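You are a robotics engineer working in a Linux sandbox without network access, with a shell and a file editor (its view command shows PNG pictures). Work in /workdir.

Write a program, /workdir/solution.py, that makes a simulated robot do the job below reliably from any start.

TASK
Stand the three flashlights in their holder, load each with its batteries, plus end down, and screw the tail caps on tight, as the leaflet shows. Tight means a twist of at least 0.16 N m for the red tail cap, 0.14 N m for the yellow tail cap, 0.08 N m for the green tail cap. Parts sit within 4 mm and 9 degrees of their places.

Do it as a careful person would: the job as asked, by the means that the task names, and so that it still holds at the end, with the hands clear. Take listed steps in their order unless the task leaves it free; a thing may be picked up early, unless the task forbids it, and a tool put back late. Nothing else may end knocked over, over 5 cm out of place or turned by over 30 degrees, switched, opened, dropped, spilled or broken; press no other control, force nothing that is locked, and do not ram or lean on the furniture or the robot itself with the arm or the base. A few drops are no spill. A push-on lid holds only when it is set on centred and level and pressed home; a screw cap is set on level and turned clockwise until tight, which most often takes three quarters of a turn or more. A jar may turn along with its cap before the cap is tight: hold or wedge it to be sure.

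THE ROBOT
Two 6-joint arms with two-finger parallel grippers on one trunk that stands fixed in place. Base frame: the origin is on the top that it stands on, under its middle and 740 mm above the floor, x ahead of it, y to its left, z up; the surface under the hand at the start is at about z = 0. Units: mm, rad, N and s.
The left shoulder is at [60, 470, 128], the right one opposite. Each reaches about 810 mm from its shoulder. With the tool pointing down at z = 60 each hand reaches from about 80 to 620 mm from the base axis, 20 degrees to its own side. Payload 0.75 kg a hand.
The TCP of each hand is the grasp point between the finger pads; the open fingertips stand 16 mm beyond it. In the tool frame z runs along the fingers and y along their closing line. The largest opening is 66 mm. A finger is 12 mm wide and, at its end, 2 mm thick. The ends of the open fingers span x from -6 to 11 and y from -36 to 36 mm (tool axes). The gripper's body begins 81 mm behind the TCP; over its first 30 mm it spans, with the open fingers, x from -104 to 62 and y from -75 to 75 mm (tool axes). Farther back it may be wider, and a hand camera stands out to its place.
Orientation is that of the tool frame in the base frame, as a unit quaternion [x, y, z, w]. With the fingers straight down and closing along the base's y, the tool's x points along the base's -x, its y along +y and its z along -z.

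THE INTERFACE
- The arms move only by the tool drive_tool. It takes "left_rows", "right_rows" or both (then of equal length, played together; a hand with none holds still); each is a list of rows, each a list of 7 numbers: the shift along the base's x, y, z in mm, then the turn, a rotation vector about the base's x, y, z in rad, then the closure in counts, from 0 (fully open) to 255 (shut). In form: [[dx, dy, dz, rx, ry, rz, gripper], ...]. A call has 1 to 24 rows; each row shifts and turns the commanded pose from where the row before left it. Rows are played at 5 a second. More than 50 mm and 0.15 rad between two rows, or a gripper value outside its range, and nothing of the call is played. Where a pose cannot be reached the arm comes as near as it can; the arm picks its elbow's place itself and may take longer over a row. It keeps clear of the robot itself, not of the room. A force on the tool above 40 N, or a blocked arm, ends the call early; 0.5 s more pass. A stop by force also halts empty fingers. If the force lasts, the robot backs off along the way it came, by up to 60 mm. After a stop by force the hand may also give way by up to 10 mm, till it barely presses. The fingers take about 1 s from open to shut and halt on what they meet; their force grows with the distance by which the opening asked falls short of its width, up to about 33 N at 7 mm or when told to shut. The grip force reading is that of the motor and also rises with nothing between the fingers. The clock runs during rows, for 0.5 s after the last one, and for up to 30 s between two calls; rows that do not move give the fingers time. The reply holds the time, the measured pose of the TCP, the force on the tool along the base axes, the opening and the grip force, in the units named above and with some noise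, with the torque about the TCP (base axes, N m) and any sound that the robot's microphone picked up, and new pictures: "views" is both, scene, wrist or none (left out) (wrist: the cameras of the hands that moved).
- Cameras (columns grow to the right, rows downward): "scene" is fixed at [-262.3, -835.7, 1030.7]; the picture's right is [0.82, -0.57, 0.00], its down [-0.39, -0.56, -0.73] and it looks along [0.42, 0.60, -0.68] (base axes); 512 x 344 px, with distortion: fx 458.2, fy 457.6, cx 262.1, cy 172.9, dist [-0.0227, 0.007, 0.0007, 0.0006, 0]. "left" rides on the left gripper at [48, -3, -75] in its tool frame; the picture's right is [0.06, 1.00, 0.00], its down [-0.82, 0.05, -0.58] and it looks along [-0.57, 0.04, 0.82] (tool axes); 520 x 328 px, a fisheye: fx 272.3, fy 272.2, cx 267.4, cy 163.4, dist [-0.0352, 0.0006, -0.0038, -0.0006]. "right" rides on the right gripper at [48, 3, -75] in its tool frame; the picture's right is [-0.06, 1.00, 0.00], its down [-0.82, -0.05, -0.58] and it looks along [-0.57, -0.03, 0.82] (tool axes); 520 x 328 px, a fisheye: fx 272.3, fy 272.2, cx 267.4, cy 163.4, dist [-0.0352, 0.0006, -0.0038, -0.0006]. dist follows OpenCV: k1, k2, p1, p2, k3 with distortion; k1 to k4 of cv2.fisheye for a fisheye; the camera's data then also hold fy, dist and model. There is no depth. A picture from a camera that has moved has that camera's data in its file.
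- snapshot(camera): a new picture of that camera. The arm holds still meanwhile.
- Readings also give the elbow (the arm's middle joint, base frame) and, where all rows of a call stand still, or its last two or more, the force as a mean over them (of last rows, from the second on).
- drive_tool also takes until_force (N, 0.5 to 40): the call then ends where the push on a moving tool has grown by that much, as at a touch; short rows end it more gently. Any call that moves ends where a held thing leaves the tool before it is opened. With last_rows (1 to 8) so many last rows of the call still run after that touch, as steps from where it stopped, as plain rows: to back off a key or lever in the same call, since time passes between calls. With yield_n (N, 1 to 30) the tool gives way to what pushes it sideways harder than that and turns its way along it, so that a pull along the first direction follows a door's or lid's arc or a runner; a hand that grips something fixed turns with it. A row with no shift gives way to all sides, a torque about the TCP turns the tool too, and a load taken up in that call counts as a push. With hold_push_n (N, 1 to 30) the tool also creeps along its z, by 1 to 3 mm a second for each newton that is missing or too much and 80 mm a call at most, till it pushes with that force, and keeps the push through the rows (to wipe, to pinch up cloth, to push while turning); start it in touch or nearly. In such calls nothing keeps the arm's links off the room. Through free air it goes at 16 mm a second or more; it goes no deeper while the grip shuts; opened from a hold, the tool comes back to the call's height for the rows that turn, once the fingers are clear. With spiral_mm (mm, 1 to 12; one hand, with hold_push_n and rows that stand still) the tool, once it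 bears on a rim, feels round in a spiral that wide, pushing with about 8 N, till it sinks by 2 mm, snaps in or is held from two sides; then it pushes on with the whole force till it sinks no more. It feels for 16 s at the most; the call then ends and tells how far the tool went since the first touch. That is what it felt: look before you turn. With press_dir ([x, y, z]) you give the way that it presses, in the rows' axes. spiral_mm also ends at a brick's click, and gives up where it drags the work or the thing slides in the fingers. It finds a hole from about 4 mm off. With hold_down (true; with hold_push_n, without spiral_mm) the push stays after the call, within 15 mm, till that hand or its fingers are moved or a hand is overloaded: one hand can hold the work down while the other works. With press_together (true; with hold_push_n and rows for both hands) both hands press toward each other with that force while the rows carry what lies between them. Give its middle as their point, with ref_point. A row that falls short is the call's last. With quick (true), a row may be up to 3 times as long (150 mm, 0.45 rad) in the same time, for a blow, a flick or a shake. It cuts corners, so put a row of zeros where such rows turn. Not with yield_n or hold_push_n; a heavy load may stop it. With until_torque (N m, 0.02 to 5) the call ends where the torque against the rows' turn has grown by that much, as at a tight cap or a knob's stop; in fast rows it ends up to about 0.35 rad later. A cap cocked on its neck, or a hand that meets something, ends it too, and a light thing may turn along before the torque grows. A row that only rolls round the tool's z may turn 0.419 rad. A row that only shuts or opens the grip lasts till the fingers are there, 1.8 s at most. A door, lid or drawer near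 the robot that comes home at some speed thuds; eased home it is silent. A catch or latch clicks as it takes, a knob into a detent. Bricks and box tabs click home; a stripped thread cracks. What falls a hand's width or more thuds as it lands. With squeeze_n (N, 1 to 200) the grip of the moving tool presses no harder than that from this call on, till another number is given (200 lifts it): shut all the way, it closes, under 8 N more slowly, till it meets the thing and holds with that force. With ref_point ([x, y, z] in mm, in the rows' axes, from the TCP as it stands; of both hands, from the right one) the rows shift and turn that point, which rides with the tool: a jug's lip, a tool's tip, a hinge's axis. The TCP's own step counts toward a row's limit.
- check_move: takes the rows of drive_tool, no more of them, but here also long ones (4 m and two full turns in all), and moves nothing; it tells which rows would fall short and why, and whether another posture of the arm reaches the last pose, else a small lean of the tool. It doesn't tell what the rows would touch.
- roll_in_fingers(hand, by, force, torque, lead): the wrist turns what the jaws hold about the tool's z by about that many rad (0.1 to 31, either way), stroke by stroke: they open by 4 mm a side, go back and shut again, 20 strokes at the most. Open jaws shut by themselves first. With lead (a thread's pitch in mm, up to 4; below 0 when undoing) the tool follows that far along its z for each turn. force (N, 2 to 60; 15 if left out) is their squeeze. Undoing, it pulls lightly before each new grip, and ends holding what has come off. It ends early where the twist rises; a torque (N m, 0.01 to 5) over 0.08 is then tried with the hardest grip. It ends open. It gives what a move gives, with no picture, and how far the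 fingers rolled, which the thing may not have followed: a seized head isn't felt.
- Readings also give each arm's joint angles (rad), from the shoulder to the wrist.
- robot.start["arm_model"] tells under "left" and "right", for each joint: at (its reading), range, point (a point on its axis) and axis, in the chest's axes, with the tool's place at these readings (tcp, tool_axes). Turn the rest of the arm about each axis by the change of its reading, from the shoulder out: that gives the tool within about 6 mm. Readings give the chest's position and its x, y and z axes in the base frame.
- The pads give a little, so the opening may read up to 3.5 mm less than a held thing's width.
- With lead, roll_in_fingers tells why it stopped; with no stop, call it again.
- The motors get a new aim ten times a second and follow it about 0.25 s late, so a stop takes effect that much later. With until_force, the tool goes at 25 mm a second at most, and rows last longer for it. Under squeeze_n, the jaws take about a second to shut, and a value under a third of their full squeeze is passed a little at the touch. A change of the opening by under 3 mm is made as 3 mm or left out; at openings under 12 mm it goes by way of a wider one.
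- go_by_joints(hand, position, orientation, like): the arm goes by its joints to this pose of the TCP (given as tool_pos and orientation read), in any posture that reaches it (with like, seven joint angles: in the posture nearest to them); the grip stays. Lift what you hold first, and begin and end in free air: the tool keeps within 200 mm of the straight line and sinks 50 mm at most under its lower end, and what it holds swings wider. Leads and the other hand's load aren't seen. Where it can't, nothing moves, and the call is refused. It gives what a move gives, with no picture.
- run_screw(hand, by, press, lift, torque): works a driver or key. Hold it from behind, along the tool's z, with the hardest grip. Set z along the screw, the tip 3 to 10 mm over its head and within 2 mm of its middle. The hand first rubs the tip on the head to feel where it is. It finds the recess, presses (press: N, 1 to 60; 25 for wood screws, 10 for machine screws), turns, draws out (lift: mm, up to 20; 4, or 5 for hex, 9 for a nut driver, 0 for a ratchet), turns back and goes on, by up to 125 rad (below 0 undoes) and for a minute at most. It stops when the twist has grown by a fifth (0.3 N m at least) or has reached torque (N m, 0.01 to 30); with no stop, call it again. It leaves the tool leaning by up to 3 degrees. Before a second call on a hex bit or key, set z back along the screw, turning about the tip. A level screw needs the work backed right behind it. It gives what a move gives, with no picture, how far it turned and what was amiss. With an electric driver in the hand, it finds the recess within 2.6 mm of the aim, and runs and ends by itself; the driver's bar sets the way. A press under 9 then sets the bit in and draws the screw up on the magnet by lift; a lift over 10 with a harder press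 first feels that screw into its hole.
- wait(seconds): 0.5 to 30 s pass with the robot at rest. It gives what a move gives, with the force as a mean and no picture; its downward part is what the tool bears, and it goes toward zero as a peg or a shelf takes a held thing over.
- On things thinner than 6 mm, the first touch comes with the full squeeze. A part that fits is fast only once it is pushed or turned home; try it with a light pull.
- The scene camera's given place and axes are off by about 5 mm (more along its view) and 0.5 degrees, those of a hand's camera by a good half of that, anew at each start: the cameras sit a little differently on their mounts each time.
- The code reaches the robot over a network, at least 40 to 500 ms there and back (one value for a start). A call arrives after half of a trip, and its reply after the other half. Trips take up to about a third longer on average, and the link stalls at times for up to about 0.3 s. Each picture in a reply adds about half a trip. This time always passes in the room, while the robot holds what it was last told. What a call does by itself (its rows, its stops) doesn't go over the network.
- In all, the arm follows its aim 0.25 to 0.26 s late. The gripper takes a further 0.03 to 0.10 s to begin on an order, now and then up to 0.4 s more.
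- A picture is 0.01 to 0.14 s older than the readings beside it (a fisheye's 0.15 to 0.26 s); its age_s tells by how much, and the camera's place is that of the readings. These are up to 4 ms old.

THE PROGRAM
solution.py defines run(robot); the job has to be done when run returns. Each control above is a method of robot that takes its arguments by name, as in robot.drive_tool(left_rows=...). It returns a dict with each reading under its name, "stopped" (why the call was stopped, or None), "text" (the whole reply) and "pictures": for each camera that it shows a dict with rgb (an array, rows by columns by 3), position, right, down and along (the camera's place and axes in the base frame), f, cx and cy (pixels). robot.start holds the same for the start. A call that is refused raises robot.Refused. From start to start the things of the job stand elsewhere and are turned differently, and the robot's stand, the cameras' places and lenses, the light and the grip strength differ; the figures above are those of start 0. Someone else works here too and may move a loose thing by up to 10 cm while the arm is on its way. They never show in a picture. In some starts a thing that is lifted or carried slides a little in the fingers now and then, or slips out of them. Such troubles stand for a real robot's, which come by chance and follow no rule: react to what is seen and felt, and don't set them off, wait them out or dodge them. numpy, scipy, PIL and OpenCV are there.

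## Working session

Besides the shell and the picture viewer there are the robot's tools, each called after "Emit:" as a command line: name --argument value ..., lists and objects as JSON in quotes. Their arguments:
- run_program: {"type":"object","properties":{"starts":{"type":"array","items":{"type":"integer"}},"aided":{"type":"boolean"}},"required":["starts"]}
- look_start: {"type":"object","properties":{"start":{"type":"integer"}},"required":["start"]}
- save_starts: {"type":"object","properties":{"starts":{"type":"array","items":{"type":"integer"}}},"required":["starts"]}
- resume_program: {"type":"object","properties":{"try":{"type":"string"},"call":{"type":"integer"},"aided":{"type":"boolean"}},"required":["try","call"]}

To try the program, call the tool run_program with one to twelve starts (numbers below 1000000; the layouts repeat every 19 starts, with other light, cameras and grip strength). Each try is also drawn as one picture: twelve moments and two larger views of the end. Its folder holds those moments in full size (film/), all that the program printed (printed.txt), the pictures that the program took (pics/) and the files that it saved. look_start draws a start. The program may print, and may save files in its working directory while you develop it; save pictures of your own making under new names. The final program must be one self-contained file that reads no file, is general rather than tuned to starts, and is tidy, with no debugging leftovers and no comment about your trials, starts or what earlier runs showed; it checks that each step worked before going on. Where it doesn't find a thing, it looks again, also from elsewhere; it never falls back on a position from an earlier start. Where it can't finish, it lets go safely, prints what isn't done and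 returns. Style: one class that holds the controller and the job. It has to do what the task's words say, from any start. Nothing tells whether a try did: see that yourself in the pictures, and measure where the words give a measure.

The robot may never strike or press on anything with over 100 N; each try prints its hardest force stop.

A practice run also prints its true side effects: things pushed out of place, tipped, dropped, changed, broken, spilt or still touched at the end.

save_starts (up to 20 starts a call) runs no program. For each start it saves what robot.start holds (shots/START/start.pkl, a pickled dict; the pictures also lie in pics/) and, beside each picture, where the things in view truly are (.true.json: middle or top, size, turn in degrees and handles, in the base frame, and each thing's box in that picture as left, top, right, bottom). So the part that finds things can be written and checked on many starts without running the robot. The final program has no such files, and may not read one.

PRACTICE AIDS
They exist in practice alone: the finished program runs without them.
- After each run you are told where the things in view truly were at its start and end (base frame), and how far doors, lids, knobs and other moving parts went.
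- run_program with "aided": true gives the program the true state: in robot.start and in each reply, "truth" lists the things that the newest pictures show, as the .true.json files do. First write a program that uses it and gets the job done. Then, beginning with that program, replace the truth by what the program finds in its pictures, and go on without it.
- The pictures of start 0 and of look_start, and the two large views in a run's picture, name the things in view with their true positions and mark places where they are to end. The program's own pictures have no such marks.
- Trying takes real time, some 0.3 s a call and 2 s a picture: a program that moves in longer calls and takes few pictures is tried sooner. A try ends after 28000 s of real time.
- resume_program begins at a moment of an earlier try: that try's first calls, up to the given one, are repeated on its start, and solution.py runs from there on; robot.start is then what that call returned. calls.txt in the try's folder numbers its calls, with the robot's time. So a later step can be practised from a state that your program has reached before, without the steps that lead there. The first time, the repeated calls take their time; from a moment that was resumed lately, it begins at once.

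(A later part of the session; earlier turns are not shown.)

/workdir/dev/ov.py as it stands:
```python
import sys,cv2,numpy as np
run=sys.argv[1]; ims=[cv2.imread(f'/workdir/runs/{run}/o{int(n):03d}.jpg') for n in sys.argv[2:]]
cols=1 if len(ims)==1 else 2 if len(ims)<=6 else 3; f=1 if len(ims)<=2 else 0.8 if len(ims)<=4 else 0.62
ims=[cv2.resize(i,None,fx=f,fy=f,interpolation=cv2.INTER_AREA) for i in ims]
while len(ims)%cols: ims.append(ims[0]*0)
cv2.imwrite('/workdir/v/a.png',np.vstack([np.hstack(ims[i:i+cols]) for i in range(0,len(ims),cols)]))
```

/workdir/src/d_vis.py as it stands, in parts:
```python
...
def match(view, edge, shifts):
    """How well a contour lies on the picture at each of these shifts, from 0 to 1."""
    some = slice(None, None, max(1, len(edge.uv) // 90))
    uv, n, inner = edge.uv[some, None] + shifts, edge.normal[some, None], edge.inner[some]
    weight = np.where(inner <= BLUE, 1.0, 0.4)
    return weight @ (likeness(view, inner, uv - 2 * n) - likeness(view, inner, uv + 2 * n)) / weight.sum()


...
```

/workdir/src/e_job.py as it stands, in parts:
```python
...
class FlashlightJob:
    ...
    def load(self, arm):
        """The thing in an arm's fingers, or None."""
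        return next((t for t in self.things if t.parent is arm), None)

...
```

```bash
cd /workdir && python dev/ov.py 021_start0 1 2; python - <<'E'
import pickle
L=pickle.load(open('/workdir/runs/021_start0/log.pkl','rb'))
for i,(n,k,r) in enumerate(L[:60]):
    g=[x for x in r.get('truth',[]) if x['name']=='green flashlight']
    if g: print(i,n,round(r.get('time',0)),g[0]['centre'],end=' | ')
E
```

```text
0 start 0 [201.0, 92.0, 73.0] | 1 drive_tool 3 [201.0, 92.0, 73.0] | 2 drive_tool 5 [201.0, 92.0, 73.0] | 3 drive_tool 9 [201.0, 92.0, 73.0] | 4 drive_tool 12 [201.0, 92.0, 73.0] | 5 drive_tool 16 [201.0, 92.0, 73.0] | 6 snapshot 0 [201.0, 92.0, 73.0] | 7 drive_tool 19 [201.0, 92.0, 73.0] | 8 snapshot 0 [201.0, 92.0, 73.0] | 9 drive_tool 23 [201.0, 92.0, 73.0] | 10 snapshot 0 [201.0, 92.0, 73.0] | 11 drive_tool 28 [201.0, 92.0, 73.0] | 12 snapshot 0 [201.0, 92.0, 73.0] | 13 drive_tool 32 [201.0, 92.0, 73.0] | 14 snapshot 0 [201.0, 92.0, 73.0] | 15 drive_tool 35 [201.0, 92.0, 73.0] | 16 snapshot 0 [201.0, 92.0, 73.0] | 17 drive_tool 38 [201.0, 92.0, 73.0] | 18 snapshot 0 [201.0, 92.0, 73.0] | 19 drive_tool 43 [201.0, 92.0, 73.0] | 20 drive_tool 47 [201.0, 92.0, 73.0] | 21 snapshot 0 [201.0, 92.0, 73.0] | 22 drive_tool 51 [201.0, 92.0, 73.0] | 23 snapshot 0 [201.0, 92.0, 73.0] | 24 drive_tool 55 [201.0, 92.0, 73.0] | 25 snapshot 0 [201.0, 92.0, 73.0] | 26 drive_tool 60 [201.0, 92.0, 73.0] | 27 snapshot 0 [201.0, 92.0, 73.0] | 28 drive_tool 64 [201.0, 92.0, 73.0] | 29 snapshot 0 [201.0, 92.0, 73.0] | 30 drive_tool 66 [201.0, 92.0, 73.0] | 31 snapshot 0 [201.0, 92.0, 73.0] | 32 drive_tool 70 [201.0, 92.0, 73.0] | 33 snapshot 0 [201.0, 92.0, 73.0] | 34 drive_tool 102 [201.0, 92.0, 73.0] | 35 drive_tool 106 [201.0, 92.0, 73.0] | 36 snapshot 0 [201.0, 92.0, 73.0] | 37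 drive_tool 107 [201.0, 92.0, 73.0] | 38 drive_tool 108 [201.0, 92.0, 73.0] | 39 drive_tool 113 [201.0, 92.0, 73.0] | 40 drive_tool 116 [201.0, 92.0, 73.0] | 41 drive_tool 120 [201.0, 92.0, 73.0] | 42 snapshot 0 [201.0, 92.0, 73.0] | 43 drive_tool 124 [201.0, 92.0, 73.0] | 44 drive_tool 127 [201.0, 92.0, 73.0] | 45 snapshot 0 [201.0, 92.0, 73.0] | 46 drive_tool 131 [201.0, 92.0, 73.0] | 47 snapshot 0 [201.0, 92.0, 73.0] | 48 drive_tool 134 [201.0, 92.0, 73.0] | 49 drive_tool 138 [201.0, 92.0, 73.0] | 50 drive_tool 142 [201.0, 92.0, 73.0] | 51 snapshot 0 [201.0, 92.0, 73.0] | 52 drive_tool 149 [201.0, 92.0, 73.0] | 53 snapshot 0 [201.0, 92.0, 73.0] | 54 drive_tool 152 [201.0, 92.0, 73.0] | 55 snapshot 0 [201.0, 92.0, 73.0] | 56 drive_tool 156 [201.0, 92.0, 73.0] | 57 snapshot 0 [201.0, 92.0, 73.0] | 58 drive_tool 158 [201.0, 92.0, 73.0] | 59 drive_tool 160 [201.0, 92.0, 73.0] | 
```

View /workdir/v/a.png

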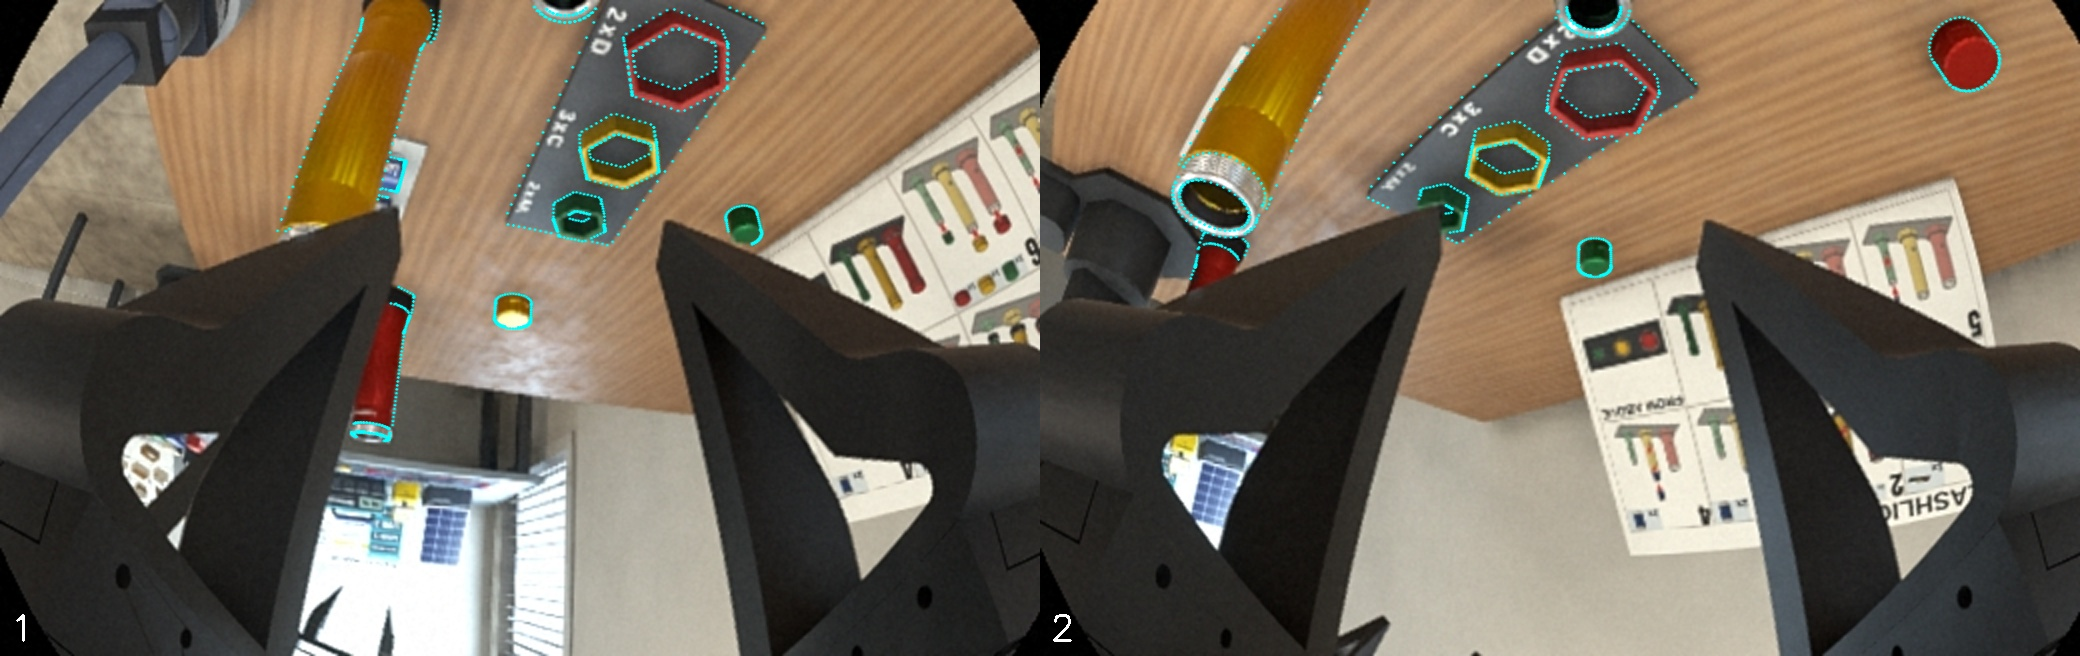

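```bash
cd /workdir && python - <<'E'
import pickle,glob,collections,re
C=collections.Counter()
for f in sorted(glob.glob('/workdir/runs/02[01]_*/log.pkl')):
    L=pickle.load(open(f,'rb'))
    for i,(n,k,r) in enumerate(L):
        if n in('snapshot','start'): continue
        for x in r['text'].split('\n'):
            if x and not re.match(r'(left|right)_|chest|time',x): C[re.sub(r'-?[\d.]+','N',x)[:330]]+=1
for k,v in C.most_common(): print(v,k)
E
ls runs/021_start7 | grep -v '^o[0-9]'; grep -n -B3 -A6 -m1 'MISHAP the red' runs/021_start0/notes.txt | cut -d'#' -f1 | cut -c1-200
```

```text
2022 right joints allow a turn about the tool's z of: [N, N]
1652 left joints allow a turn about the tool's z of: [N, N]
419 stops so far: N, the hardest at N N
27 left hand out of reach, approached as far as the arm can: row N (row N: joint N at its end (N is at the shoulder); short by N mm and N rad)
14 stopped in row N (right hand): the torque grew by the amount asked; the commanded pose is now the measured one
11 heard: thud
6 stopped in row N (right hand): the held thing left the tool; the commanded pose is now the measured one
5 left hand out of reach, approached as far as the arm can: row N (row N: the arm is stretched; short by N mm and N rad)
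4 left hand out of reach, approached as far as the arm can: row N (row N: joint N, N at its end (N is at the shoulder); short by N mm and N rad)
3 the left forearm leant on something, up to N N
2 stopped in row N (left hand): the force on the tool passed its limit at N N (the readings are from after the stop) (hand on the other arm); the commanded pose is now the measured one
2 stopped in row N (left hand): the held thing left the tool; the commanded pose is now the measured one
2 left hand out of reach, approached as far as the arm can: row N (row N: the arm would meet the robot's body; short by N mm and N rad)
2 stopped in row N (left hand): the torque grew by the amount asked; the commanded pose is now the measured one
1 right hand out of reach, approached as far as the arm can: row N (row N: the arm would meet the other arm; short by N mm and N rad)
1 right hand out of reach, approached as far as the arm can: row N (row N: the arm is stretched; short by N mm and N rad)
1 stopped in row N (right hand): the force on the tool passed its limit at N N (the readings are from after the stop); the commanded pose is now the measured one
1 right hand out of reach, approached as far as the arm can: row N (row N: the arm would meet the robot's body; short by N mm and N rad)
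1 right hand out of reach, approached as far as the arm can: row N (row N: joint N at its end (N is at the shoulder); short by N mm and N rad)
1 left hand out of reach, approached as far as the arm can: row N (row N: the arm would meet the other arm; short by N mm and N rad)
1 stopped in row N (left hand): the arm was blocked (forearm on something outside); the commanded pose is now the measured one
calls.txt
cells.pkl
film
film.png
lights.pkl
log.pkl
notes.txt
on_green.pkl
on_red.pkl
on_yellow.pkl
pics
printed.txt
solution.py
tight_green.pkl
34- 26 c117 r in tool [ 1.2 1.4 199.4] op 66.0 err [0.3 3.5 0.4] tilt 0 rl0.68/1 < g3.1,-0.7 t1.4,-2.7  
35- 27 c119 r in tool [ 5.3 0.3 155.8] op 66.0 err [0.3 3.7 0.4] tilt 0 rl0.58/2 rl+0.59/0 < g1.4,1.3  
36- 28 c123 r in tool [ 3. -0.1 146. ] op 42.0 err [-3.3 2.1 23.8] tilt 2 rl0.25/8 rl+0.17/10 < g0.9,0.4 g5.9,-7.9  
37:MISHAP the red flashlight is not seen where it was expected
38-  STOP 126 drive_tool stopped in row 5 (right hand): the held thing left the tool; the commanded pose is now the measured one | []
39-MISHAP the right arm was stopped in row 5 (right hand): the held thing left the tool; the commanded pose is now the measured one
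40-FORGET red flashlight
41-PICK red flashlight right 307
42- 29 c141 r in tool [ 9.9 2. 268.6] op 65.8 err [ 0.5 3.1 -0. ] tilt 0 rl0.71/0 < rlx rlx rlx rlx  
43- 30 c143 r in tool [ 4. 0.4 203.9] op 65.8 err [ 0.5 3.1 -0. ] tilt 0 rl0.71/0 < g2.0,1.9  
```

```bash
cd /workdir && python dev/ov.py 021_start0 26 28; python dev/calls.py 021_start0 right 119 127 | cut -c1-260; grep -i -n "base\|column" start0/pics/000_scene.json | head
```

```text
119 snap    [ 192.2 -406.2  156.8] q [ 553. -712. 2410.  -76. 1447.  346.]
120 drive 7 [ 190.5 -405.   147.5] q [ 565. -709. 2440.  -76. 1416.  357.] lag [ -3.  18.  13.   4. -13.  -2.] [-0.6  0.  -6.7] F [0.9, 0.0, 4.3] op 66.0  
121 drive 2 [ 190.3 -405.1  147.1] q [ 565. -709. 2441.  -76. 1415.  357.] lag [ -3.  19.  12.   4. -12.  -2.] [-0.4  0.1 -6.3] F [-0.4, 0.0, 11.9] op 41.9  
122 drive 10 [ 185.3 -408.6  184.3] q [ 563. -729. 2327.  -75. 1572.  358.] lag [ -1.  -8. -25.   3.  -7.  -3.] [4.8 3.5 8.4] F [-5.2, -1.9, -27.3] op 42.0  
123 snap    [ 185.5 -408.3  184.3] q [ 562. -729. 2326.  -74. 1571.  356.]
124 drive 0 [ 185.8 -408.5  185.2] q [ 562. -731. 2325.  -75. 1572.  356.] lag [  0.  -6. -22.   3.  -6.  -1.] [4.3 3.4 7.5] F [-3.9, -1.3, -26.6] op 41.9  
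125 drive 2 [ 186.1 -408.6  185.5] q [ 563. -730. 2323.  -77. 1573.  357.] lag [ -3.   7. -18.   5. -11.  -3.] [5.  3.7 4.4] F [-5.3, -4.2, -23.3] op 41.9  
126 drive 10 [ 191.2 -405.5  218.2] q [ 566. -718. 2208.  -80. 1657.  361.] lag [ -6.  21. -64.   8.  55.  -6.] [ 1.2  1.6 16. ] F [-0.7, 0.9, -0.7] op 0.0 stopped in row 5 (right hand): the held thing left the tool; the commanded pose is now the measured one 
127 drive 0 [ 191.2 -405.5  218.2] q [ 566. -718. 2208.  -80. 1657.  361.] lag [0. 0. 0. 0. 0. 0.] [0. 0. 0.] F [-0.6, 1.5, 1.0] op 0.0  
```

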